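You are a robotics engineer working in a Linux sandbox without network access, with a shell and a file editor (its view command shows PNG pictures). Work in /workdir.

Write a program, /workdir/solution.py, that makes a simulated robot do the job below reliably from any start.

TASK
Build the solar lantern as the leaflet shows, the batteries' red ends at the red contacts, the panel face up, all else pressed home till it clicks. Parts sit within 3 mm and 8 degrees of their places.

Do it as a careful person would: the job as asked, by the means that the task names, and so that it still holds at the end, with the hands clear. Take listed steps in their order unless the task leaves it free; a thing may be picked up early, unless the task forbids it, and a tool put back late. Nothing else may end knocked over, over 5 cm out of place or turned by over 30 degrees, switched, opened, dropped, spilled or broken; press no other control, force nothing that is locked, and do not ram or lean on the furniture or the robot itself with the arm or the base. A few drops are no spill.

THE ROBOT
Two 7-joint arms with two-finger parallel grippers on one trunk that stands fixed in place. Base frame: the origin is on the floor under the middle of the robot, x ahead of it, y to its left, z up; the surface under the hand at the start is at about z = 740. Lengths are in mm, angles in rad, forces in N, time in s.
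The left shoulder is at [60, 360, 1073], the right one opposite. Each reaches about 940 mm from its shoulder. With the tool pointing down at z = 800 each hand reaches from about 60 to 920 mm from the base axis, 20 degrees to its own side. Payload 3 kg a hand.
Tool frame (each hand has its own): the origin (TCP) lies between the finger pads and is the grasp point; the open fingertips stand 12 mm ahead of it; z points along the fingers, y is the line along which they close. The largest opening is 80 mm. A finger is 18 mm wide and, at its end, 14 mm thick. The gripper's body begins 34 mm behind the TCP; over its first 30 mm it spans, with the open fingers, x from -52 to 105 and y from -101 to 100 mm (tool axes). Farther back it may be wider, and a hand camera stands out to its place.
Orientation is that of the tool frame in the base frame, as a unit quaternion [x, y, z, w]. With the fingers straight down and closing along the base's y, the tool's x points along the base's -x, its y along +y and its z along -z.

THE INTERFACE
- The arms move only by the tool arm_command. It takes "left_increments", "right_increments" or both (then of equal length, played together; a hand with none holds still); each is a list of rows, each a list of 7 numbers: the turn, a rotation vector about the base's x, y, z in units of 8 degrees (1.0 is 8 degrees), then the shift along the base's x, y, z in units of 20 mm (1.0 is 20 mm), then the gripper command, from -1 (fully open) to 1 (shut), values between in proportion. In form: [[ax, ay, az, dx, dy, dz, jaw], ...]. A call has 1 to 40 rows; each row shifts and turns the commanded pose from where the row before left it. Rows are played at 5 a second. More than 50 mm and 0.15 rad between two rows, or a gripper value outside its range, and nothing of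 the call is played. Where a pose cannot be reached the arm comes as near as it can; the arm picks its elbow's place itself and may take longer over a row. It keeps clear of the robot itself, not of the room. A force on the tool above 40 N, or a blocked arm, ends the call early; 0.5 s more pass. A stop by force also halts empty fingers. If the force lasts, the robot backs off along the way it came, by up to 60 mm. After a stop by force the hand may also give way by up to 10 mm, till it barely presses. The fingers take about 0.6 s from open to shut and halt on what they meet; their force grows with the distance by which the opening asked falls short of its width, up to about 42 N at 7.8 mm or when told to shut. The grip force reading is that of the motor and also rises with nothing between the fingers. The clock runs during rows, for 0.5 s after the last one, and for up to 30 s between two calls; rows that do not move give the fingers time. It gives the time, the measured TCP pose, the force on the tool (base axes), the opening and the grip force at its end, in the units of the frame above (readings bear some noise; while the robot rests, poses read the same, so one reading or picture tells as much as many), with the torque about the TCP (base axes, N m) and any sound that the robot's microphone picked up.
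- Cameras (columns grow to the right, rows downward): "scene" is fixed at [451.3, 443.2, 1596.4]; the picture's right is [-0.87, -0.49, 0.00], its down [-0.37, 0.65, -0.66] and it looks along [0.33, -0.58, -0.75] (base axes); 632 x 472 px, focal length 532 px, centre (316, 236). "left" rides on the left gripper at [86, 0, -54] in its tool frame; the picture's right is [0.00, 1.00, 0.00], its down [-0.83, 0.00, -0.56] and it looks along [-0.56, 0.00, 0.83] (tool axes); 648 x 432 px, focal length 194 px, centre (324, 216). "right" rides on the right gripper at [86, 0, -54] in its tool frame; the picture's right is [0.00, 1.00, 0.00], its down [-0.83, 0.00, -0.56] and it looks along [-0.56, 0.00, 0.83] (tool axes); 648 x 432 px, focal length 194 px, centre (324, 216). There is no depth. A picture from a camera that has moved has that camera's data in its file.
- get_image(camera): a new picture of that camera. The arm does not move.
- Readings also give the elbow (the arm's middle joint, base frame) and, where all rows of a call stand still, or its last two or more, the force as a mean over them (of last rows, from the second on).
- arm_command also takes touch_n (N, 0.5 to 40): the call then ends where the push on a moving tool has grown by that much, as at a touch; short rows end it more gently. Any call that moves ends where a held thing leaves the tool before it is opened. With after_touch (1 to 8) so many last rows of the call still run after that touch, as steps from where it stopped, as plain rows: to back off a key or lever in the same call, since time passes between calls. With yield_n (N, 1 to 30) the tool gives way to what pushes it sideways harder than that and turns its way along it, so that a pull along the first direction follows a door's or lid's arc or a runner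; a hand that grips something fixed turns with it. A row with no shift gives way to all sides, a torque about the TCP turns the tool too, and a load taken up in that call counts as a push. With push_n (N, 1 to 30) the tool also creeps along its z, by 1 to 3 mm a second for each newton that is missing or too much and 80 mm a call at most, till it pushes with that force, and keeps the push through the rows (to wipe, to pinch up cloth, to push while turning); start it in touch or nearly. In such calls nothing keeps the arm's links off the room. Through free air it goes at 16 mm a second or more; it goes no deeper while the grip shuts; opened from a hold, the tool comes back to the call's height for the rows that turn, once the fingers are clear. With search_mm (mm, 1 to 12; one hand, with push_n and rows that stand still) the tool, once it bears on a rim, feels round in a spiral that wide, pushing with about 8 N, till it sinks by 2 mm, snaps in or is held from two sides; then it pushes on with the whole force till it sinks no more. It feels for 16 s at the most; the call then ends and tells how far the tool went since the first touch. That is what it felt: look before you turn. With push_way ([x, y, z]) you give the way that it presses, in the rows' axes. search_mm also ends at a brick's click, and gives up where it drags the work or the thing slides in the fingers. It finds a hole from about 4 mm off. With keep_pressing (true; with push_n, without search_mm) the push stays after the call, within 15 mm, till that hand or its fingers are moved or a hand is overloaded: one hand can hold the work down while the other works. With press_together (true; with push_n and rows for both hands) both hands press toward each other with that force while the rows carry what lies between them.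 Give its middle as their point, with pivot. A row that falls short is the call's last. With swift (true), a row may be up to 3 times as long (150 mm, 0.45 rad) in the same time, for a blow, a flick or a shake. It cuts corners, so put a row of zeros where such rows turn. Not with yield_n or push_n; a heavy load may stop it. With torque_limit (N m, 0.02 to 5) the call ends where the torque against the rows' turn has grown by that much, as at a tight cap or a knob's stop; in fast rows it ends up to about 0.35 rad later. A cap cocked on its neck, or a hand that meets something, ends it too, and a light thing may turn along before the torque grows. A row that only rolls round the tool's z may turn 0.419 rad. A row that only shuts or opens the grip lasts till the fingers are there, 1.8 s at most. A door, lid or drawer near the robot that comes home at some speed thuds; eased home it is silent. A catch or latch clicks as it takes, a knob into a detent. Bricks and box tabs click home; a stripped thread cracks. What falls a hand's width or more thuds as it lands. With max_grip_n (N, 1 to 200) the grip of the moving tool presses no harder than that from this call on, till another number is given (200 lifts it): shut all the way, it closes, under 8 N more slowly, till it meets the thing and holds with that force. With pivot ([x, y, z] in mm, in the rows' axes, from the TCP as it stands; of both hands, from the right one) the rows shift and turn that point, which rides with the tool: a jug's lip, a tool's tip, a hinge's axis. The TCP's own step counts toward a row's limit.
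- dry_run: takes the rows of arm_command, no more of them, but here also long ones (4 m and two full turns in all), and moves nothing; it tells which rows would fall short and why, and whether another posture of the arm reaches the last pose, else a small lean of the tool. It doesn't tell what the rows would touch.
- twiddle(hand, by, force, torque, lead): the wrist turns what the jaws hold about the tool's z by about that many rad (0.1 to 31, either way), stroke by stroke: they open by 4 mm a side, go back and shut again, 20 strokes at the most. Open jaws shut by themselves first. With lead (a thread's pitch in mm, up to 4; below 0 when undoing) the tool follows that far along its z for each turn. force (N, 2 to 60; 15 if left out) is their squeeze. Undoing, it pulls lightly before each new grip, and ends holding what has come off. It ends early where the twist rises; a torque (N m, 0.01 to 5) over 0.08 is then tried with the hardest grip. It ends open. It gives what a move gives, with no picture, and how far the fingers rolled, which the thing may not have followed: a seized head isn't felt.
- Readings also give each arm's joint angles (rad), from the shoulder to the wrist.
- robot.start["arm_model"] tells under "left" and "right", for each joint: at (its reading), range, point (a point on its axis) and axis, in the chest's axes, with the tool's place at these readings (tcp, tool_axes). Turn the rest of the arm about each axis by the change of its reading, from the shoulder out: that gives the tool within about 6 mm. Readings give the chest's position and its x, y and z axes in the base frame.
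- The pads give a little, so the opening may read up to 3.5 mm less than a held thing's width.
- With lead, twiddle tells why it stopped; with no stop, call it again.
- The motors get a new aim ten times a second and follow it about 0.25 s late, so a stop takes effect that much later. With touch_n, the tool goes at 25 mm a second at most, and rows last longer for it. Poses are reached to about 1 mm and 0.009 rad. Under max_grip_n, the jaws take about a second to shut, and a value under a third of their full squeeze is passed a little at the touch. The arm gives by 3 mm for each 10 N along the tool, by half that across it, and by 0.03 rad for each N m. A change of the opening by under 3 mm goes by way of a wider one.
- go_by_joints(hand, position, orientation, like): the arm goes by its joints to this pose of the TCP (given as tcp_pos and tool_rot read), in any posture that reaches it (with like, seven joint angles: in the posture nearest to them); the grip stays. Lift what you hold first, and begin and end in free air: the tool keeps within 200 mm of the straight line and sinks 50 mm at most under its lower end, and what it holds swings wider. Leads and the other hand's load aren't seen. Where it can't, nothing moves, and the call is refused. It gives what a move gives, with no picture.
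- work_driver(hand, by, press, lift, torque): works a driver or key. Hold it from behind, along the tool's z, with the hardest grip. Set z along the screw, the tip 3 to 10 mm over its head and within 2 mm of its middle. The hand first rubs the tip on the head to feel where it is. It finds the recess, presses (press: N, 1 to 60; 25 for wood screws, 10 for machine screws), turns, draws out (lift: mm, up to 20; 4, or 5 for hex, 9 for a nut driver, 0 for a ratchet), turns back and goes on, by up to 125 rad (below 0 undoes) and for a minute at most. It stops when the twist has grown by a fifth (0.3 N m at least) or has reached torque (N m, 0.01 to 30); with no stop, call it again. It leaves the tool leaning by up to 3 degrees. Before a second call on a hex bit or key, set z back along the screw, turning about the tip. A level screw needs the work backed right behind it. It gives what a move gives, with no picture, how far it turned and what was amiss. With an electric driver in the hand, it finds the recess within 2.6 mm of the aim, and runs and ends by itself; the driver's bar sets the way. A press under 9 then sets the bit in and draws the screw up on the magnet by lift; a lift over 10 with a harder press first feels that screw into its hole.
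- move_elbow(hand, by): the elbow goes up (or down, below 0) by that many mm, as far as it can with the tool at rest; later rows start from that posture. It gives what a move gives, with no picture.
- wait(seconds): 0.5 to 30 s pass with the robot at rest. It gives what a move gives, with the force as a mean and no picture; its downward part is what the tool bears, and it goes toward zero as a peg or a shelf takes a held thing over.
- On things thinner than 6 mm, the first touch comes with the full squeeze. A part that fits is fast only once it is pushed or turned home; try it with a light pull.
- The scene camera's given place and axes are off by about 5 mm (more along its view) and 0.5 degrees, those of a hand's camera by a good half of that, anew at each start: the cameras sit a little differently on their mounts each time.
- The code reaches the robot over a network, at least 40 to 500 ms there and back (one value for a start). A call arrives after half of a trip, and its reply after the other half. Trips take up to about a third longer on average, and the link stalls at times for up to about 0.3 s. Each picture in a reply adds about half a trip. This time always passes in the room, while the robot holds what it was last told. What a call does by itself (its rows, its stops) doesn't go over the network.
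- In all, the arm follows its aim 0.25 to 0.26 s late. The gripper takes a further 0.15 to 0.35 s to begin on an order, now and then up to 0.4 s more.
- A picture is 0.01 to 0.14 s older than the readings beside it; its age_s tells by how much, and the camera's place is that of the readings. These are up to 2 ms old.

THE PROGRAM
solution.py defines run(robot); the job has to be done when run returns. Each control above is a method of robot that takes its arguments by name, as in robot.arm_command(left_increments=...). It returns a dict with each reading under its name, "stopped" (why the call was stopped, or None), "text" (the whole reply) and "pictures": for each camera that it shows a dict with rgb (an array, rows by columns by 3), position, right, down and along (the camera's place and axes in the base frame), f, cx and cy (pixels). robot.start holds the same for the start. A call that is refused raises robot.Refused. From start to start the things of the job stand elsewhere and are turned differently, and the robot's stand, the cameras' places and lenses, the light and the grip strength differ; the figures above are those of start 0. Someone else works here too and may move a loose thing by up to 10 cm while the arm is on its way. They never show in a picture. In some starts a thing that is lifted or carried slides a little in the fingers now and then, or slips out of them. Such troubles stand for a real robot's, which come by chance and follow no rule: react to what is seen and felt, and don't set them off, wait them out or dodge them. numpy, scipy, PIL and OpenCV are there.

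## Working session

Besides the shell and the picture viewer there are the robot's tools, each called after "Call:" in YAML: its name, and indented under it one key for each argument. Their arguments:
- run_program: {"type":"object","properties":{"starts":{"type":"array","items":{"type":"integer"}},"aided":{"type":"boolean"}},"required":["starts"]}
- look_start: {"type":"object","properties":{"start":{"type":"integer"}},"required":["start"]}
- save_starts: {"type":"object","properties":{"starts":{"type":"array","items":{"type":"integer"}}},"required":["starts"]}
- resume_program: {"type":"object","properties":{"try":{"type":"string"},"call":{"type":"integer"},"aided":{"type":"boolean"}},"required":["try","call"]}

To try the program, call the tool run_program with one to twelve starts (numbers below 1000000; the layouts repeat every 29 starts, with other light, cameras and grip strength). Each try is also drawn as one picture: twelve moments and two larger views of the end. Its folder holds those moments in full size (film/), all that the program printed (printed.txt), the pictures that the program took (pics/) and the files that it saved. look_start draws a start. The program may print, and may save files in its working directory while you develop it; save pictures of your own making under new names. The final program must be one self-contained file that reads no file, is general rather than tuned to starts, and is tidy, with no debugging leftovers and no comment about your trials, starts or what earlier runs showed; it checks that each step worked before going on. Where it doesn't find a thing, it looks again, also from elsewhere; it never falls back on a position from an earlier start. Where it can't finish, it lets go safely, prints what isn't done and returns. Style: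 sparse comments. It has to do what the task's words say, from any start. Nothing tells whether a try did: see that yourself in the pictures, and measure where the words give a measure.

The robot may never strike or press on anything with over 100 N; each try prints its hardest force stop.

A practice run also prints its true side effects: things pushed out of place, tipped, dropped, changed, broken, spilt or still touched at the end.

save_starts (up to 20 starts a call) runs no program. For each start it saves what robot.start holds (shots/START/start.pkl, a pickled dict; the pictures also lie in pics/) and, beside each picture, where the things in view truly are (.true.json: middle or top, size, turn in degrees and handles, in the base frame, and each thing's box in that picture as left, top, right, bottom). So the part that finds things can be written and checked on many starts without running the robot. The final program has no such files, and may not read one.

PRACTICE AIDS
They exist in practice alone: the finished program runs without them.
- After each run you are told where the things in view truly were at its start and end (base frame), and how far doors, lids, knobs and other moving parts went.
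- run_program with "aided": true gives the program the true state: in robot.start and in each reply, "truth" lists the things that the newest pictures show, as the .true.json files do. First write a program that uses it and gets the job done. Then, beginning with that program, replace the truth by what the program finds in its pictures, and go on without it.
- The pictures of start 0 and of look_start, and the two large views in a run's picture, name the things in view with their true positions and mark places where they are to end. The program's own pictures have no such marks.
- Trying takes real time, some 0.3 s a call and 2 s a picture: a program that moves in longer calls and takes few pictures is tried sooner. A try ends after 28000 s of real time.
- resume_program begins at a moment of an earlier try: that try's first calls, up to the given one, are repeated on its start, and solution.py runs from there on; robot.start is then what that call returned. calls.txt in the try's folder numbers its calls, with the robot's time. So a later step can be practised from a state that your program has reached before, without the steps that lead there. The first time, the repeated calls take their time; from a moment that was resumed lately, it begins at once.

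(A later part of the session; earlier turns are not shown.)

View /tmp/a.png

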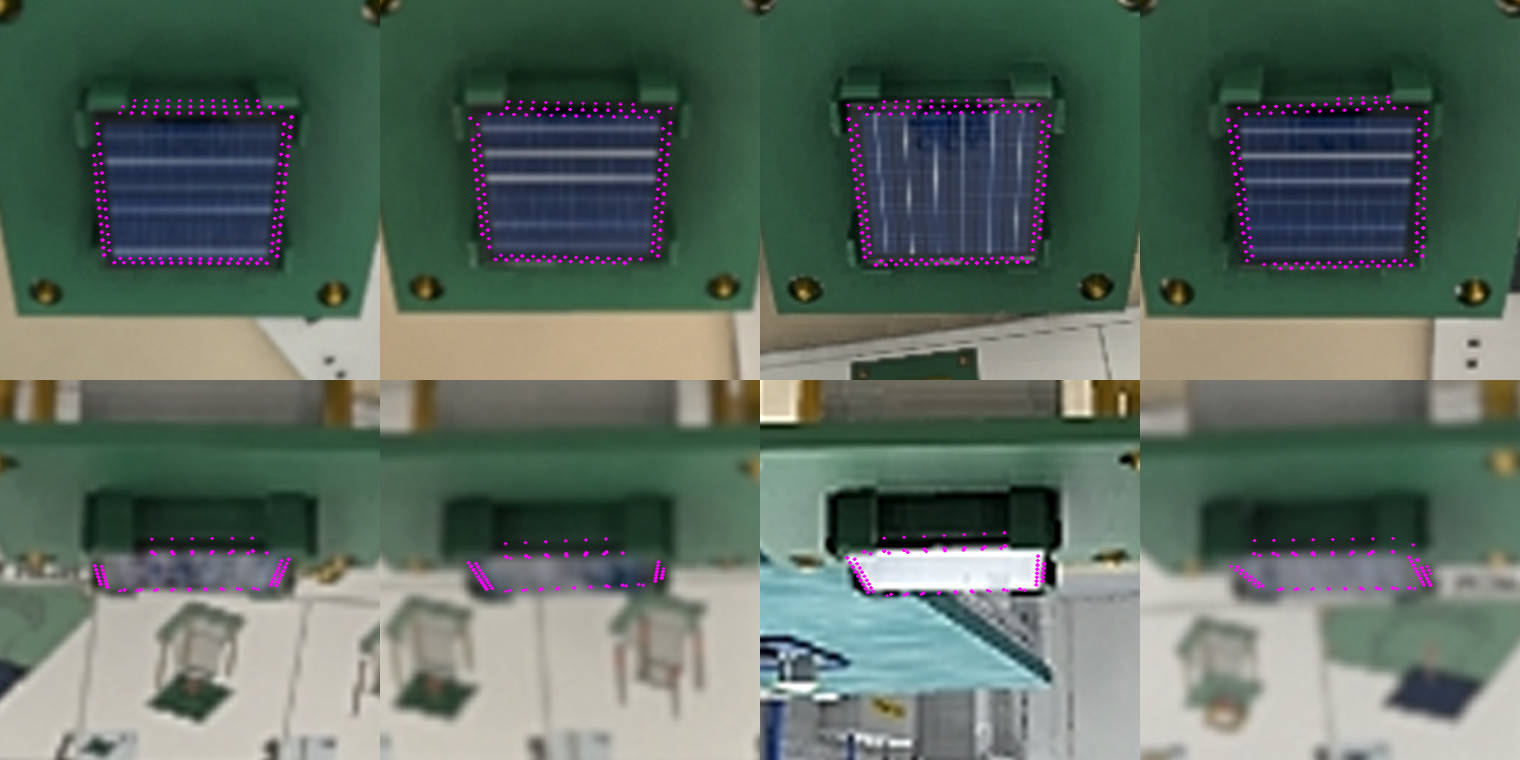

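```bash
cd /workdir && ls && cat build.sh && wc -l src/*.py && cat src/a_geom.py src/b_shapes.py
```

```text
build.sh
dev
pics
runs
shots
solution.py
src
start0
#!/bin/bash
cd /workdir
cat src/[a-y]_*.py > solution.py
if [ "$1" != final ]; then echo "_EXTRA = [n for n in ('approach', 'take', 'carry', 'insert', 'fill', 'deliver', 'thumb', 'rake', 'search', 'confirm', 'recover', 'put_back', 'fasten') if hasattr(Job, n)]" >> solution.py; cat dev/debug.py >> solution.py; [ -n "$1" ] && cat "$1" >> solution.py; fi
python3 -c "import solution" && wc -l solution.py
  182 src/a_geom.py
  107 src/b_shapes.py
  454 src/c_vision.py
  182 src/d_arm.py
  211 src/e_plan.py
  617 src/f_job.py
 1753 total
"""Builds the solar lantern: batteries, lamp, shade, posts, roof, panel, frame.

Parts are found by fitting box-and-rod models to the hand cameras' pictures.
Lengths are in mm, angles in degrees, poses are 4 x 4 matrices in the base frame.
"""
import itertools

import cv2
import numpy as np
from scipy.spatial.transform import Rotation

TABLE = 740.0
UP = np.array([0.0, 0.0, 1.0])
HANDS = ('left', 'right')
WOOD, GREEN, GOLD, RED, BLUE, PALE, DARK, ANY = range(8)


class Trouble(Exception):
    """A step did not work."""


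# ---------------------------------------------------------------- geometry

def pose(p=(0, 0, 0), turn=(0, 0, 0)):
    T = np.eye(4)
    T[:3, :3] = Rotation.from_rotvec(np.radians(turn)).as_matrix()
    T[:3, 3] = p
    return T


def spin(yaw):
    return pose(turn=(0, 0, yaw))


def inv(T):
    return np.linalg.inv(T)


def apply(T, points):
    return np.asarray(points, float) @ T[:3, :3].T + T[:3, 3]


def shifted(T, d):
    return pose(d) @ T


def raised(T, dz):
    return shifted(T, dz * UP)


def turned(T, turn, about):
    return pose(about, turn) @ pose(-np.asarray(about)) @ T


def unit(v):
    return v / np.maximum(np.sqrt((v * v).sum(-1, keepdims=True)), 1e-9)


def turn_between(A, B):
    return np.degrees(Rotation.from_matrix(B[:3, :3] @ A[:3, :3].T).as_rotvec())


def distance(A, B):
    return np.linalg.norm(A[:3, 3] - B[:3, 3])


def wrap(angle):
    return (angle + 180) % 360 - 180


DOWN = pose(turn=(0, 180, 0))


class Solids:
    """Boxes and rods (round about their own z), each with a pose, half sizes and a colour."""

    def __init__(self, T, half, rod, colour):
        self.T, self.half, self.rod, self.colour = T, half, rod, colour

    def __add__(self, other):
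        return Solids(*(np.concatenate(pair) for pair in zip(vars(self).values(), vars(other).values())))

    def __getitem__(self, keep):
        return Solids(*(a[keep] for a in vars(self).values()))

    def moved(self, T):
        return Solids(T @ self.T, self.half, self.rod, self.colour)

    def grown(self, d):
        return Solids(self.T, self.half + d, self.rod, self.colour)

    def lowest(self):
        upright = np.abs(self.T[:, 2, :3]) * self.half
        across = np.where(self.rod, np.hypot(upright[:, 0], upright[:, 1]), upright[:, 0] + upright[:, 1])
        return (self.T[:, 2, 3] - across - upright[:, 2]).min()

    def highest(self):
        return -self.moved(DOWN).lowest()

    def corners(self):
        signs = np.array(list(itertools.product((1, -1), repeat=3)))
        return (self.T[:, None, :3, 3] + (signs * self.half[:, None]) @ self.T[:, :3, :3].transpose(0, 2, 1)).reshape(-1, 3)

    def cast(self, eye, points):
        """First hit of each ray (1 is at its point, inf is none) and the colour there."""
        rays, to = points - eye, self.T[:, :3, 3] - eye
        ways = unit(rays)
        middle = unit(ways.sum(0))
        cone = np.arccos(np.clip((ways @ middle).min(initial=1), -1, 1))
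        size = np.linalg.norm(self.half, axis=1) / np.linalg.norm(to, axis=1)
        s = self[(size >= 1) | (np.arccos(np.clip(unit(to) @ middle, -1, 1)) < cone + np.arcsin(np.minimum(size, 1)))]
        if not len(s.T) or not len(points):
            return np.full(len(points), np.inf), np.full(len(points), WOOD)
        axes = s.T[:, :3, :3].transpose(2, 0, 1)
        o = (axes * (eye - s.T[:, :3, 3])).sum(2)[..., None]
        d = (axes.reshape(-1, 3) @ rays.T).reshape(3, len(s.T), -1) + 1e-12
        centre, spread = -o / d, s.half.T[..., None] / np.abs(d)
        near, far = (centre - spread).max(0), (centre + spread).min(0)
        r = s.rod
        if r.any():
            o, d = o[:2, r], d[:2, r]
            A, B = (d * d).sum(0), (o * d).sum(0)
            square = B * B - A * ((o * o).sum(0) - s.half[r, :1] ** 2)
            root = np.sqrt(np.maximum(square, 0))
            near[r] = np.maximum(near[r], (-B - root) / A)
            far[r] = np.where(square > 0, np.minimum(far[r], (-B + root) / A), -1)
        t = np.where((near < far) & (near > 0), near, np.inf)
        first = t.min(0)
        return first, np.where(np.isfinite(first), s.colour[t.argmin(0)], WOOD)

    def gap(self, other, enough=40.0):
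        """A lower bound of the distance to other solids, by separating axes."""
        d = other.T[None, :, :3, 3] - self.T[:, None, :3, 3]
        spans = [np.einsum('mij,mj->mi', np.abs(s.T[:, :3, :3]), s.half) for s in (self, other)]
        i, j = np.nonzero((np.abs(d) - spans[0][:, None] - spans[1][None]).max(2) < enough)
        if not len(i):
            return enough
        A, B = self.T[i, :3, :3], other.T[j, :3, :3]
        a, b = A.transpose(0, 2, 1), B.transpose(0, 2, 1)
        crossed = np.cross(a[:, :, None], b[:, None]).reshape(-1, 9, 3)
        axes = unit(np.concatenate([a, b, crossed, d[i, j, None]], 1))
        apart = np.abs(axes @ d[i, j, :, None])[..., 0]
        for solids, k, R in ((self, i, A), (other, j, B)):
            e = np.abs(axes @ R) * solids.half[k, None]
            apart -= e[..., 2] + np.where(solids.rod[k, None], np.hypot(e[..., 0], e[..., 1]), e[..., 0] + e[..., 1])
        apart[np.linalg.norm(axes, axis=2) < 0.5] = -np.inf
        return min(enough, apart.max(1).min())


NOTHING = Solids(np.zeros((0, 4, 4)), np.zeros((0, 3)), np.zeros(0, bool), np.zeros(0, int))


def box(colour, x, y, z, rod=False):
    """A solid between limits; a single number stands for plus and minus that much."""
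    lo, hi = np.array([sorted(v) if np.ndim(v) else (-v, v) for v in (x, y, z)], float).T
    return Solids(pose((lo + hi) / 2)[None], ((hi - lo) / 2)[None], np.array([rod]), np.array([colour]))


def rod(colour, radius, z, x=0, y=0):
    return box(colour, (x - radius, x + radius), (y - radius, y + radius), z, rod=True)


def join(solids):
    return sum(solids, NOTHING)


def fourfold(solids):
    return join(solids.moved(spin(a)) for a in (0, 90, 180, 270))


def walls(colour, inner, outer, z):
    return fourfold(box(colour, (inner, outer), outer, z))


def gripper(width):
    fingers = join(box(DARK, 9, (s * width / 2, s * (width / 2 + 14)), (-6, 12))
                   + box(PALE, 10.5, (s * width / 2, s * (width / 2 + 27)), (-34, -6)) for s in (1, -1))
    return fingers + PALM


PALM = (box(PALE, 24, 102, (-50, -34)) + box(PALE, 33, 103, (-104, -50)) + box(DARK, (-52, -29), 35, (-82, -45))
        + box(DARK, (30, 106), 16, (-82, -46)) + rod(PALE, 58, (-270, -104)))


# ---------------------------------------------------------------- the parts

class Kind:
    """A sort of thing, with z up and 0 at its underside.

    key is its main colour and hint the colour it is searched by; it looks the same after a turn by period.
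    """

    def __init__(self, name, solids, key, period, hint=None):
        self.name, self.solids, self.key, self.period, self.hint = name, solids, key, period, hint or key
        self.bites, self.press, self.gentle = [], 0, False

    def handled(self, width, bites, entry, wide=16, narrow=10, round_grip=False):
        """bites are heights on the part, depths in the pads and perhaps a shift along x and another width; the best first.

        entry is its way from first touch to home. The jaws are wider than it by wide to take it, by narrow to let go.
        """
        self.width, self.bites, self.entry = width, [bite + (0, width)[len(bite) - 2:] for bite in bites], entry
        self.wide, self.narrow, self.round_grip = wide, narrow, round_grip

    def latched(self, press, top, flank=None, gentle=False):
        """It clicks home under press at most; a gentle part clicks onto another part, not onto the foot.

        top and flank give the opening, x and z for pressing on it with the fingertips.
        """
        self.press, self.top, self.flank, self.gentle = press, top, flank, gentle


SIGNS = list(itertools.product((1, -1), (1, -1)))
ON_SIDE = pose(turn=(0, 90, 0))
OTHER_END = pose((0, 0, 118), (180, 0, 0))

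FOOT = Kind('foot', box(GREEN, 52, 52, (0, 16)) + box(DARK, 29.5, 29.5, (16, 18.7))
            + fourfold(rod(DARK, 4.2, (16, 16.1), 42, 42))
            + join(box(RED if a > 0 else PALE, (25.8 * a, 28 * a), (10 * b, 22 * b), (18.7, 33)) for a, b in SIGNS),
            GREEN, 360)
BATTERY = Kind('battery', (rod(DARK, 7, (-24.4, 9.6)) + rod(RED, 7, (9.6, 22.8))).moved(raised(ON_SIDE, 7)), RED, 360)
LAMP = Kind('lamp unit', box(PALE, 33, 33, (0, 26.5)) + box(PALE, 23.8, 23.8, (26.5, 33)) + rod(PALE, 9, (33, 67)), PALE, 90)
SHADE = Kind('shade', walls(PALE, 24.6, 27, (0, 66)) + walls(GREEN, 24.6, 27, (66, 72)), PALE, 90, GREEN)
POST = Kind('post', rod(GOLD, 3.9, (1.5, 113.5)) + rod(GOLD, 2, (0, 117.5)), GOLD, 0)
ROOF = Kind('roof', box(GREEN, 52, 52, (7.5, 13)) + box(GREEN, 22.2, 22.2, (0.5, 22.5)) + fourfold(
    rod(ANY, 5, (13, 13.1), 42, 42) + box(GREEN, (14.8, 24.8), (22.8, 24.8), (13, 27))
    + box(GREEN, (22.8, 24.8), (14.8, 24.8), (13, 27))), GREEN, 90)
PANEL = Kind('solar panel', box(DARK, 22, 22, (0, 2.9)) + box(ANY, 22, 22, (2.9, 3)) + box(BLUE, 20.5, 20.5, (3, 3.05)),
             BLUE, 180)
FRAME = Kind('panel frame', walls(GOLD, 26, 29, (0, 14.5)) + walls(GOLD, 19.5, 29, (14.5, 17)), GOLD, 90)
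REST = Kind('parts rest', box(PALE, 85, 40, (0, 6)) + box(DARK, (31, 59), 14, (6, 15)), PALE, 360, BLUE)
HOLDER = Kind('post holder', box(PALE, 85, 25, (0, 25)), PALE, 180, GOLD)
LEAFLET = Kind('leaflet', box(ANY, 210, (0, 4), (0, 305)).moved(pose((0, 0, 2), (-30, 0, 0))), PALE, 360)

BATTERY.handled(14, [(7, 7), (7, 8.5), (7, 9.7), (7, 7, 13), (7, 7, -13)], entry=14, narrow=4)
LAMP.handled(18, [(56, 0), (60, 0), (56, 4), (61, 8.5), (13, 14, 0, 66), (13, 24, 0, 66)], entry=18, wide=20, round_grip=True)
SHADE.handled(54, [(58, 0), (63, 0), (12, 0)], entry=8)
POST.handled(8, [(98, 0), (104, 0), (104, 4), (98, 8.9), (106, 8.9), (78, 8.9), (59, 8.9), (30, 8.9), (8, 8.9)],
             entry=12, wide=14, narrow=8, round_grip=True)
ROOF.handled(44, [(19, 7), (19, 8.5), (3.5, 9)], entry=9)
PANEL.handled(44, [(1.5, 9.8), (1.5, 11.3)], entry=5, narrow=8)
FRAME.handled(58, [(11, 5), (11, 8), (6, 5)], entry=15, wide=14)

BATTERY.latched(12, top=(0, -7, 14))
LAMP.latched(15, top=(0, 0, 67), flank=(0, 30, 29))
SHADE.latched(12, top=(40, 0, 72), flank=(0, 27, 28), gentle=True)
POST.latched(10, top=(0, 0, 118))
ROOF.latched(12, top=(68, 0, 13), gentle=True)
FRAME.latched(12, top=(38, 0, 17), gentle=True)

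STEPS = [(BATTERY, pose((0, 15, 20))), (BATTERY, pose((0, -15, 20))), (LAMP, pose((0, 0, 16))), (SHADE, pose((0, 0, 42))),
         *[(POST, pose((42 * a, 42 * b, 4))) for a, b in SIGNS],
         (ROOF, pose((0, 0, 107.5))), (PANEL, pose((0, 0, 130.3))), (FRAME, pose((0, 0, 120.5)))]
LOADS = {REST: [(BATTERY, pose((x, 0, 6), (0, 0, 90))) for x in (-15, -60)] + [(PANEL, pose((45, 0, 15)))],
         HOLDER: [(POST, pose((x, 0, 5))) for x in (-60, -20, 20, 60)]}


class Thing:
    """A thing in the room. What it carries moves with it."""

    def __init__(self, kind, T):
        self.kind, self.T, self.load, self.carrier, self.clicked = kind, T, [], None, False

    def family(self):
        return [self] + self.load

    def solids(self, T=None):
        own = join(t.kind.solids.moved(t.T) for t in self.family())
        return own if T is None else own.moved(T @ inv(self.T))

    def middle(self):
        return self.kind.solids.moved(self.T).T[:, :3, 3].mean(0)

    def misfit(self, T):
        """How far its farthest corner is from where it would be in the pose T."""
        corners = self.kind.solids.corners()
        return np.linalg.norm(apply(self.T, corners) - apply(T, corners), axis=1).max()

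    def put(self, T):
        change = T @ inv(self.T)
        for t in self.family():
            t.T = change @ t.T

    def ride(self, carrier):
        if self.carrier:
            self.carrier.load.remove(self)
        self.carrier = carrier
        if carrier:
            carrier.load.append(self)
```

```bash
cd /workdir && cat src/c_vision.py
```

```text
# ---------------------------------------------------------------- seeing

MOUNT = pose((86, 0, -54), (0, -34.25, 0)) @ spin(90)
LAST_ROW = 358
FLAT = (20, 20, 0.01, 0.01, 0.01, 20)
STILL = np.zeros((1, 3))


def ramp(v, lo, hi):
    return np.clip((v - lo) / (hi - lo), 0, 1)


class Camera:
    """What is learnt of a hand's camera: the error of its mount and the table's tint in it."""

    def __init__(self):
        self.fix, self.offset, self.count, self.tint = np.eye(4), np.zeros(3), 0, None


class Picture:
    def __init__(self, camera, shot, tcp, robot):
        self.camera, self.robot, self.f = camera, robot, shot['f']
        self.centre = np.array([shot['cx'], shot['cy']]) - 0.5
        self.given = pose(shot['position'])
        axes = np.stack([shot['right'], shot['down'], shot['along']], 1)
        self.given[:3, :3] = Rotation.from_matrix(axes).as_matrix()
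        camera.count += 1
        camera.offset += (tcp - (self.given @ inv(MOUNT))[:3, 3] - camera.offset) / camera.count
        self.image = cv2.GaussianBlur(shot['rgb'][:LAST_ROW, :, :3].astype(np.float32), (0, 0), 0.6)
        self.size = np.array(self.image.shape[1::-1])
        self.maps = self.colour_maps()

    @property
    def T(self):
        T = self.given @ self.camera.fix
        T[:3, 3] += self.camera.offset
        return T

    @property
    def eye(self):
        return self.T[:3, 3]

    def project(self, points):
        q = apply(inv(self.T), points)
        return q[..., :2] / np.maximum(q[..., 2:], 1) * self.f + self.centre

    def rays(self, uv):
        return np.c_[(uv - self.centre) / self.f, np.ones(len(uv))] @ self.T[:3, :3].T

    def inside(self, uv, margin=0):
        return ((uv >= margin) & (uv <= self.size - 1 - margin)).all(-1)

    def colour_maps(self):
        """How far each pixel is of each colour, judged against the table's own colour."""
        log = np.log(self.image + 4)
        tone = np.stack([log[..., 0] - log[..., 1], log[..., 2] - log[..., 1]], -1)
        light = log.mean(2)
        x, y = np.mgrid[545:900:6, -520:320:6].reshape(2, -1)
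        uv = self.project(np.c_[x, y, 0 * x + TABLE])
        u, v = np.round(uv[self.inside(uv)]).astype(int).T
        if self.camera.tint is None:
            self.camera.tint = np.median(tone[v, u], 0)
        tint, level = self.camera.tint, np.median(light)
        for _ in range(3):
            wood = np.linalg.norm(tone[v, u] - tint, axis=1) < 0.04
            if wood.sum() > 50:
                tint, level = np.median(tone[v, u][wood], 0), np.median(light[v, u][wood])
        a, b = np.moveaxis(tone - tint, 2, 0)
        maps = np.zeros((ANY + 1,) + a.shape, np.float32)
        maps[GREEN] = ramp(-a, 0.13, 0.28) * ramp(-b, -0.14, -0.04)
        maps[GOLD] = ramp(-b, 0.1, 0.3) * ramp(a, -0.2, -0.05) * ramp(-b - a, -0.1, 0.05)
        maps[RED] = ramp(a, 0.15, 0.4) * (1 - maps[GOLD])
        maps[BLUE] = ramp(b, 0.2, 0.3) * ramp(-a, 0.06, 0.12)
        plain = 1 - maps.max(0)
        maps[DARK] = plain * ramp(level - light, 0.45, 0.8)
        maps[PALE] = plain * ramp(b, 0.035, 0.075) * ramp(light - level, -1.1, -0.7)
        maps[WOOD] = np.clip(1 - maps.sum(0), 0, 1)
        return maps

    def read(self, colours, points):
        uv = self.project(points)
        u, v = np.moveaxis(np.clip(np.round(uv), 0, self.size - 1).astype(int), -1, 0)
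        return np.where(self.inside(uv), self.maps[colours, v, u], 0.4)

    def hidden(self, points, others):
        return (self.robot.grown(2) + others.grown(0.7)).cast(self.eye, points)[0] < 0.99


def likeness(solids, key, pictures, others, shifts=STILL, count=800):
    """How well the colours agree with the solids at each shift, and how much of them is in view."""
    agree, area = np.zeros((ANY + 1, len(shifts))), np.zeros(ANY + 1)
    share = 0
    for pic in pictures:
        eye = pic.eye
        uv = pic.project(solids.grown(5).corners())
        lo, hi = np.maximum(uv.min(0), -250), np.minimum(uv.max(0), pic.size + 250)
        if (hi < np.maximum(lo + 2, 0)).any() or (lo > pic.size).any():
            continue
        step = max(1.0, np.sqrt((hi - lo).prod() / count))
        uv = np.mgrid[lo[0]:hi[0]:step, lo[1]:hi[1]:step].reshape(2, -1).T
        rays = pic.rays(uv)
        outer = solids.grown(5).cast(eye, eye + rays)[0]
        uv, rays, outer = (a[np.isfinite(outer)] for a in (uv, rays, outer))
        depth, colour = solids.cast(eye, eye + rays)
        colour[(colour == BLUE) & (unit(rays)[:, 2] > -0.35)] = ANY  # glass mirrors the room at a low angle
        skin = np.isfinite(depth)
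        points = eye + rays * np.where(skin, depth, outer)[:, None]
        seen = pic.inside(uv) & ~pic.hidden(points, others)
        halo = seen & np.isinf(solids.grown(1).cast(eye, points)[0]) & ~np.isin(others.cast(eye, points)[1], (key, ANY))
        share = max(share, (seen & skin).sum() / max(skin.sum(), 1))
        use = seen & skin & (colour != ANY) | halo
        values = pic.read(np.where(skin, colour, key)[use], points[use] + shifts[:, None])
        for c in np.unique(colour[use]):
            agree[c] += values[:, colour[use] == c].sum(1) * step ** 2
            area[c] += (colour[use] == c).sum() * step ** 2
    if not area[1:].any():
        return np.zeros(len(shifts)), 0
    mean = agree / np.maximum(area, 1e-9)[:, None]
    weight = np.sqrt(area[1:])
    return weight @ mean[1:] / weight.sum() * (1 - 0.8 * mean[WOOD]), share


def outline(solids, eye, step):
    """Points and directions along the solids' edges, and along the rods' sides as the eye sees them."""
    points, ways = [], []
    for T, half, is_rod in zip(solids.T, solids.half, solids.rod):
        if is_rod:
            a = np.linspace(0, 2 * np.pi, int(np.clip(2 * np.pi * half[0] / step, 8, 24)), endpoint=False)
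            for end in (1, -1) if half[2] > 0.5 else (1,):
                points.append(apply(T, np.c_[np.cos(a), np.sin(a), 0 * a + end] * half))
                ways.append(np.c_[-np.sin(a), np.cos(a), 0 * a] @ T[:3, :3].T)
            o = (eye - T[:3, 3]) @ T[:3, :3]
            a = np.arctan2(o[1], o[0]) + np.array([1, -1]) * np.arccos(min(1, half[0] / (np.hypot(*o[:2]) + 1e-9)))
            lines = [(2, np.c_[np.cos(a), np.sin(a), 0 * a])]
        else:
            lines = [(k, np.insert(SIGNS, k, 0, axis=1)) for k in range(3)]
        for k, starts in lines:
            along = np.linspace(-1, 1, int(min(2 * half[k] / step + 0.65, 30)) + 2)[1:-1]
            q = (starts[:, None] + along[:, None] * np.eye(3)[k]).reshape(-1, 3)
            points.append(apply(T, q * half))
            ways.append(np.tile(T[:3, k], (len(q), 1)))
    return np.concatenate(points), np.concatenate(ways)


def clear_edges(solids, pic, others):
    """The edge points that the picture should show plainly, their normals in it, and on which side the open air is."""
    eye = pic.eye
    points, ways = outline(solids, eye, 3.5 * np.linalg.norm(solids.T[0, :3, 3] - eye) / pic.f)
    uv = pic.project(points)
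    keep = pic.inside(uv, 5) & (solids.grown(-0.04).cast(eye, points)[0] > 0.9995) & ~pic.hidden(points, others)
    points, ways, uv = points[keep], ways[keep], uv[keep]
    normals = unit(pic.project(points + 0.1 * ways) - uv)[:, ::-1] * (1, -1)
    depth = apply(inv(pic.T), points)[:, 2:]
    (t1, c1), (t2, c2), (_, w1), (_, w2) = (
        solids.cast(eye, eye + pic.rays(uv + s * normals) * depth) for s in (0.8, -0.8, 3.5, -3.5))
    crease = (np.abs(1 / t1 + 1 / t2 - 2) > 0.4 / pic.f) & (w1 == c1) & (w2 == c2) & (c1 != WOOD)
    keep = (c1 != c2) | crease
    return points[keep], uv[keep], normals[keep], (1.0 * np.isinf(t1) - np.isinf(t2))[keep]


def find_edges(pic, uv, normals, radius):
    """The offset along each normal to a strong edge near by, and that edge's strength."""
    s = np.arange(-radius - 1, radius + 1.01, 0.25)
    profile = 0
    for side in (-0.7, 0, 0.7):
        q = uv[:, None] + s[:, None] * normals[:, None] + side * (normals[:, None, ::-1] * (1, -1))
        profile = profile + cv2.remap(pic.image, q.astype(np.float32), None, cv2.INTER_CUBIC) / 3
    slope, s = np.linalg.norm(profile[:, 4:] - profile[:, :-4], axis=2), s[2:-2]
    peak = np.zeros(slope.shape, bool)
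    peak[:, 1:-1] = (slope[:, 1:-1] >= slope[:, 2:]) & (slope[:, 1:-1] > slope[:, :-2])
    i = np.clip((slope * peak * np.exp(-0.5 * (s / radius) ** 2)).argmax(1), 1, len(s) - 2)
    k = np.arange(len(uv))
    a, b, c = slope[k, i - 1], slope[k, i], slope[k, i + 1]
    return s[i] + 0.25 * np.clip(0.5 * (a - c) / (a - 2 * b + c - 1e-9), -1, 1), b * peak[k, i]


def fit(things, pictures, others, spread=FLAT, frame=None, camera=None, radii=(4, 2.5, 1.5, 1.5), leeway=1e-3):
    """Moves the things (and corrects the camera, if given) till their edges match the pictures.

    spread tells how far a thing may shift and turn along the frame's axes and about its origin.
    With leeway it may seem a little fatter or nearer in each picture, so that depth comes from crossing views.
    """
    n = 6 * len(things)
    prior = 1 / np.r_[np.tile(spread, len(things)), (3, 3, 3, 0.6, 0.6, 0.6) if camera else np.full(6, 1e-3),
                      leeway * np.tile((0.5, 0.03), len(pictures))] ** 2
    gone = np.zeros(len(prior))
    if camera:
        gone[n:n + 6] = np.r_[camera.fix[:3, 3], turn_between(np.eye(4), camera.fix)]
    axes = np.eye(3) if frame is None else frame[:3, :3]
    for radius in radii:
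        pivots = [t.middle() if frame is None else frame[:3, 3] for t in things]
        rows, offsets = [np.zeros((0, len(prior)))], [np.zeros(0)]
        for (k, thing), (j, pic) in itertools.product(enumerate(things), enumerate(pictures)):
            screens = join(t.solids() for t in things if t is not thing) + others
            points, uv, normals, air = clear_edges(thing.solids(), pic, screens)
            if not len(points):
                continue
            offset, strength = find_edges(pic, uv, normals, radius)
            q = apply(inv(pic.T), points)
            g = np.c_[normals, -(normals * q[:, :2]).sum(1) / q[:, 2]] * pic.f / q[:, 2:]
            way = g @ pic.T[:3, :3].T
            J = np.zeros((len(q), len(prior)))
            J[:, 6 * k:6 * k + 6] = np.c_[way @ axes, np.radians(np.cross(points - pivots[k], way) @ axes)]
            J[:, n:n + 6] = -np.c_[g, np.radians(np.cross(q, g))]
            J[:, n + 6 + 2 * j:n + 8 + 2 * j] = np.c_[air, way @ (thing.middle() - pic.eye)]
            rows.append(J[strength > 6])
            offsets.append(offset[strength > 6])
        J, offset, step = np.vstack(rows), np.concatenate(offsets), np.zeros(len(prior))
        for scale in (radius, radius / 2, radius / 3, radius / 4, radius / 4):
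            weighted = J.T / (1 + ((offset - J @ step) / scale) ** 2)
            step = np.linalg.solve(weighted @ J + np.diag(prior), weighted @ offset - prior * gone)
        gone[:n + 6] += step[:n + 6]
        for thing, pivot, x in zip(things, pivots, step[:n].reshape(-1, 6)):
            thing.put(shifted(turned(thing.T, axes @ x[3:], pivot), axes @ x[:3]))
        if camera:
            camera.fix = camera.fix @ pose(step[n:n + 3], step[n + 3:n + 6])


def edges_met(solids, pictures, others):
    """The share of the edges that the pictures show where they should be."""
    met = []
    for pic in pictures:
        _, uv, normals, _ = clear_edges(solids, pic, others)
        if len(uv):
            offset, strength = find_edges(pic, uv, normals, 1.5)
            met += list((np.abs(offset) < 0.8) & (strength > 6))
    return sum(met) / max(len(met), 12)


def square(reach, step):
    g = np.arange(-round(reach / step), round(reach / step) + 1) * step
    return np.array([(x, y, 0.0) for x in g for y in g])


def cube(reach, step):
    return np.concatenate([square(reach, step) + dz * UP for dz in np.unique(square(reach, step))])


def best_near(thing, guesses, pictures, others, shifts, rays=800):
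    """The likeness and pose of the best match among the guesses and their shifts."""
    best, solids = (0, guesses[0]), thing.solids(np.eye(4))
    for guess in guesses:
        score, share = likeness(solids.moved(guess), thing.kind.key, pictures, others, shifts, rays)
        score = score * min(1, share / 0.5) - 1e-4 * np.linalg.norm(shifts, axis=1)
        if score.max() > best[0]:
            best = (score.max(), shifted(guess, shifts[score.argmax()]))
    return best


def settle(thing, pictures, others, reach=8, spread=FLAT):
    """Fits a thing that is about where it is thought to be; returns how sure the match is."""
    yaws = (0, -4, 4, -8, 8) if thing.kind.period or thing.T[2, 2] < 0.5 else (0,)
    guesses = [turned(thing.T, yaw * UP, thing.middle()) for yaw in yaws]
    thing.put(best_near(thing, guesses, pictures, others, square(reach, reach / 5))[1])
    fit([thing], pictures, others, spread)
    score, share = likeness(thing.solids(), thing.kind.key, pictures, others)
    return score[0] * min(1, share / 0.3) * min(1, 0.4 + edges_met(thing.solids(), pictures, others))


def sureness(thing, pictures, others):
    """How well a thing's colours and edges agree with the pictures; each that shows enough of it counts alike."""
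    solids = thing.solids()
    scores, shares = zip(*(likeness(solids, thing.kind.key, [pic], others) for pic in pictures))
    scores = [(score[0] + edges_met(solids, [pic], others)) / 2 for score, pic in zip(scores, pictures)]
    return np.average(scores, weights=np.minimum(shares, 0.3) + 1e-6)


def in_fingers(part, holder, width, pictures, others):
    """Fits a held part, which may have slid or swung between the pads; returns how sure the match is."""
    axes, before, rough = holder[:3, :3], part.T, []
    pads = box(DARK, 9, width / 2, (-6, 12)).moved(holder)
    coarse, fine = (square(*size)[:, (0, 2, 1)] @ axes.T for size in ((14, 14), (7, 1.75)))
    for swing, slide in itertools.product(np.arange(-30, 31, 3 if part.kind is POST else 7.5), coarse):
        T = shifted(turned(before, swing * axes[:, 1], holder[:3, 3]), slide)
        solids = part.solids(T)
        score = sum(likeness(solids, part.kind.key, [pic], others, fine, 250)[0] for pic in pictures)
        T = shifted(T, fine[score.argmax()])
        rough.append((score.max() * (part.solids(T).gap(pads) < 1), T))
    best = (-1, before)
    for T in [before] + [T for _, T in sorted(rough, key=lambda r: -r[0])[:5]]:
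        part.put(T)
        for _ in range(1 if T is before else 2):
            fit([part], pictures, others, (1.5, 0.7, 1.5, 0.4, 2, 0.4), holder, leeway=1)
        sure = sureness(part, pictures, others) + 0.04 * (T is before)
        if sure > best[0] and (T is before or part.solids().gap(pads) < 0):
            best = (sure, part.T)
    part.put(best[1])
    return best[0]


def on_table(points):
    return (np.abs(points[..., :2] - (790, -100)) < (270, 520)).all(-1)


def seeds(colour, height, pictures, others, cell=50):
    """Places where unexplained pixels of a colour lie, each with the picture that shows most of them."""
    found = {}
    for pic in pictures:
        v, u = np.nonzero(pic.maps[colour, ::2, ::2] > 0.5)
        rays = pic.rays(2.0 * np.c_[u, v])
        rays = rays[rays[:, 2] < -0.25]
        points = pic.eye + rays * ((height - pic.eye[2]) / rays[:, 2:])
        points = points[on_table(points)]
        t, behind = others.grown(4).cast(pic.eye, points)
        points = points[(t > 0.95) & ~np.isin(behind, (colour, ANY)) & np.isinf(pic.robot.grown(3).cast(pic.eye, points)[0])]
        cells, counts = np.unique(np.round(points[:, :2] / cell).astype(int), axis=0, return_counts=True)
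        for c, count in zip(map(tuple, cells), counts):
            if count >= 3 and count > found.get(c, (0,))[0]:
                found[c] = (count, pic)
    return [(np.array(c) * cell, pic) for c, (_, pic) in found.items()]


def hunt(thing, lies, pictures, others, reach=np.inf):
    """Looks within reach of its old place for a thing that lies in one of the given ways; returns how sure the find is."""
    rough, old = [], thing.middle()
    for T in lies:
        period = thing.kind.period if T[2, 2] > 0.5 else 360
        solids = thing.solids(T)
        spot = solids.T[solids.colour == thing.kind.hint, :3, 3].mean(0)
        for place, pic in seeds(thing.kind.hint, spot[2], pictures, others):
            if np.linalg.norm(place - old[:2]) > reach + 90:
                continue
            guesses = [pose(np.r_[place, spot[2]], yaw * UP) @ shifted(T, -spot) for yaw in range(0, period or 1, 15)]
            rough.append(best_near(thing, guesses, [pic], NOTHING, square(35, 7), 300) + (pic,))
    best, tried = (0, thing.T), []
    for score, T, pic in sorted(rough, key=lambda r: -r[0]):
        if len(tried) == 6 or score < 0.2:
            break
        if any(np.abs(T - other)[:3].max() < 0.1 for other in tried) or thing.solids(T).gap(others) < -12:
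            continue
        tried.append(T)
        thing.put(T)
        settle(thing, [pic], others)
        sure = settle(thing, pictures, others, reach=4)
        if sure > best[0] and thing.solids().gap(others) > -4 and np.linalg.norm(thing.middle() - old) < reach:
            best = (sure, thing.T)
    thing.put(best[1])
    return best[0]


def strays(kind, pictures, others):
    """Places in space where the pictures agree on a part's colours, unexplained by known things; the likeliest first."""
    points = np.mgrid[520:1040:5, -600:420:5, TABLE + 2:TABLE + 160:5].reshape(3, -1).T
    votes, colours = np.zeros(len(points)), np.setdiff1d(kind.solids.colour, ANY)
    for pic in pictures:
        uv = np.mgrid[0:pic.size[0]:2, 0:pic.size[1]:2].reshape(2, -1).T
        rays, known = pic.rays(uv), others.grown(1) + pic.robot.grown(3)
        depth, colour = map(np.concatenate, zip(*(known.cast(pic.eye, pic.eye + r) for r in np.array_split(rays, 60))))
        table = (rays[:, 2] < 0) & on_table(pic.eye + rays * (TABLE - pic.eye[2]) / (rays[:, 2:] + 1e-9))
        vote = np.full(len(uv), -0.7)
        for c in colours:
            shown = cv2.dilate(pic.maps[c], np.ones((3, 3)))[uv[:, 1], uv[:, 0]] > 0.5
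            expected = np.isin(colour, (c, ANY)) | ~table & np.isinf(depth)
            expected = cv2.dilate(expected.reshape((pic.size + 1) // 2).astype(np.uint8), np.ones((3, 3))).ravel()
            vote[shown] = np.maximum(vote, (1 - expected) * (1 if c == kind.hint else 0.7))[shown]
        q, away = pic.project(points), apply(inv(pic.T), points)[:, 2]
        seen = np.nonzero(pic.inside(q, 1) & (away > 20))[0]
        pixel = (np.round(q[seen] / 2) @ ((pic.size[1] + 1) // 2, 1)).astype(int)
        votes[seen] += vote[pixel] * (away[seen] < depth[pixel] + 3)
    points, votes, places = points[votes > 1.2], votes[votes > 1.2] ** 3, []
    size = np.linalg.norm(np.ptp(kind.solids.corners(), axis=0)) / 2
    while len(points) and len(places) < 3:
        tops = points[np.argsort(-votes)[:2000:max(1, min(len(points), 2000) // 100)]]
        near = np.linalg.norm(tops[:, None] - points, axis=2) < size
        near = near[(near @ votes).argmax()]
        places.append(np.average(points[near], axis=0, weights=votes[near]))
        far = np.linalg.norm(points - places[-1], axis=1) > size + 10
        points, votes = points[far & ~near], votes[far & ~near]
    return places


def attitudes(kind):
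    """Turns all round, about 15 degrees apart, without those that look alike."""
    rolls = range(0, 90, 15) if kind.period in (90, 180) else [0]
    for lean in range(0, 91 if kind is POST else 181, 15):
        for yaw in np.linspace(0, 360, max(1, round(24 * np.sin(np.radians(lean)))), endpoint=False):
            T = spin(yaw) @ pose(turn=(0, lean, 0))
            yield from [T @ inv(ON_SIDE)] if kind is BATTERY else (T @ spin(roll) for roll in rolls)


def tumbled(part, place, guesses, pictures, others):
    """Finds how a part lies about a place, in any attitude or as guessed; returns how sure the find is."""
    def room(T):
        gap = min(part.solids(T).gap(others, 10), part.solids(T).lowest() - TABLE)
        nested = T[2, 2] > 0.9 and any(distance(T, guess) < 20 for guess in guesses)
        return max(gap, 0) if nested else gap

    middle = inv(pose(apply(inv(part.T), part.middle())))
    turns = [np.zeros(3), *np.eye(3), *-np.eye(3)]
    poses = [pose(place) @ T @ middle for T in attitudes(part.kind)]
    ranked = [best_near(part, [T], pictures, others, cube(18, 6), 120) for T in poses]
    for count, size in ((40, 9), (20, 6), (12, 4), (8, 2)):
        ranked.sort(key=lambda r: 0.4 * ramp(-room(r[1]), size / 2, size / 2 + 12) - r[0])
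        ranked = [best_near(part, [turned(T, size * turn, (T @ inv(middle))[:3, 3]) for turn in turns], pictures, others,
                            cube(size, size / 2), 300) for _, T in ranked[:count]]
    best = (0, part.T)
    for T in guesses + [T for _, T in ranked]:
        part.put(T)
        for _ in range(2):
            fit([part], pictures, others, (3, 3, 3, 4, 4, 4), leeway=0.5)
        sure = sureness(part, pictures, others) - 0.3 * ramp(room(part.T), 2, 8) - 0.6 * ramp(-room(part.T), 2, 8)
        if sure > best[0]:
            best = (sure, part.T)
    part.put(best[1])
    return best[0]


def read_lines(panel, pictures):
    """Turns the panel's pose by a quarter if the bright lines on its face run the other way."""
    grid, contrast = square(17, 0.5) + 3 * UP, np.zeros(2)
    for pic in pictures:
        face = cv2.remap(pic.image.mean(2), pic.project(apply(panel.T, grid)).astype(np.float32).reshape(69, 69, 2),
                         None, cv2.INTER_LINEAR)
        contrast += [np.median(np.abs(np.diff(np.median(face, axis)))) for axis in (0, 1)]
    if contrast[0] > contrast[1]:
        panel.put(panel.T @ spin(90))


def taper(end, pictures):
    """Over what length a post's colour fades out at one end, as seen from the side: longer at its pointed top."""
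    along, across = np.mgrid[-5:14:0.5, -7:7.1:0.5][..., None]
    lengths, weights = [3.0], [1e-9]
    for pic in pictures:
        ray = end[:3, 3] - pic.eye
        side = np.cross(end[:3, 2], unit(ray))
        uv = pic.project(end[:3, 3] + along * end[:3, 2] + across * unit(side))
        if pic.inside(uv).all():
            _, green, blue = cv2.split(cv2.remap(pic.image, uv.astype(np.float32), None, cv2.INTER_CUBIC))
            yellow = (green - blue) / (green + 4)
            width = np.maximum(yellow - np.median(yellow[:3]), 0).sum(1)
            width /= width[-8:].mean() + 1e-9
            lengths.append((ramp(width, 0.1, 0.3) * ramp(-width, -0.9, -0.7)).sum() / 2)
            weights.append((side @ side) ** 3 / (ray @ ray) * (width[-8:].min() > 0.5))
    return np.average(lengths, weights=weights)


def read_point(post, guesses, pictures):
    """Turns the post's pose end for end if its point is at the other end."""
    axis = post.T[:3, 2]
    known = [G[:3, 2] @ axis for G in guesses
             if abs(G[:3, 2] @ axis) > 0.9 and np.linalg.norm(apply(G, 59 * UP) - post.middle()) < 30]
    if known[0] < 0 if known else taper(post.T, pictures) > taper(post.T @ OTHER_END, pictures):
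        post.put(post.T @ OTHER_END)


def find_leaflet(pictures, others):
    """The leaflet stands at the back and faces the robot; its lower part shows against the table."""
    lower = LEAFLET.solids.T[0] @ pose((0, 0, -90))
    lower = Thing(Kind('', box(PALE, 210, 2, 62).moved(lower), PALE, 360), np.eye(4))
    guesses = [pose((x, y, TABLE), (0, 0, yaw)) for x in (870, 970) for y in (-110, 0, 110) for yaw in range(-126, -53, 6)]
    lower.put(best_near(lower, guesses, pictures, others, square(56, 8))[1])
    return settle(lower, pictures, others, reach=12), Thing(LEAFLET, lower.T)
```

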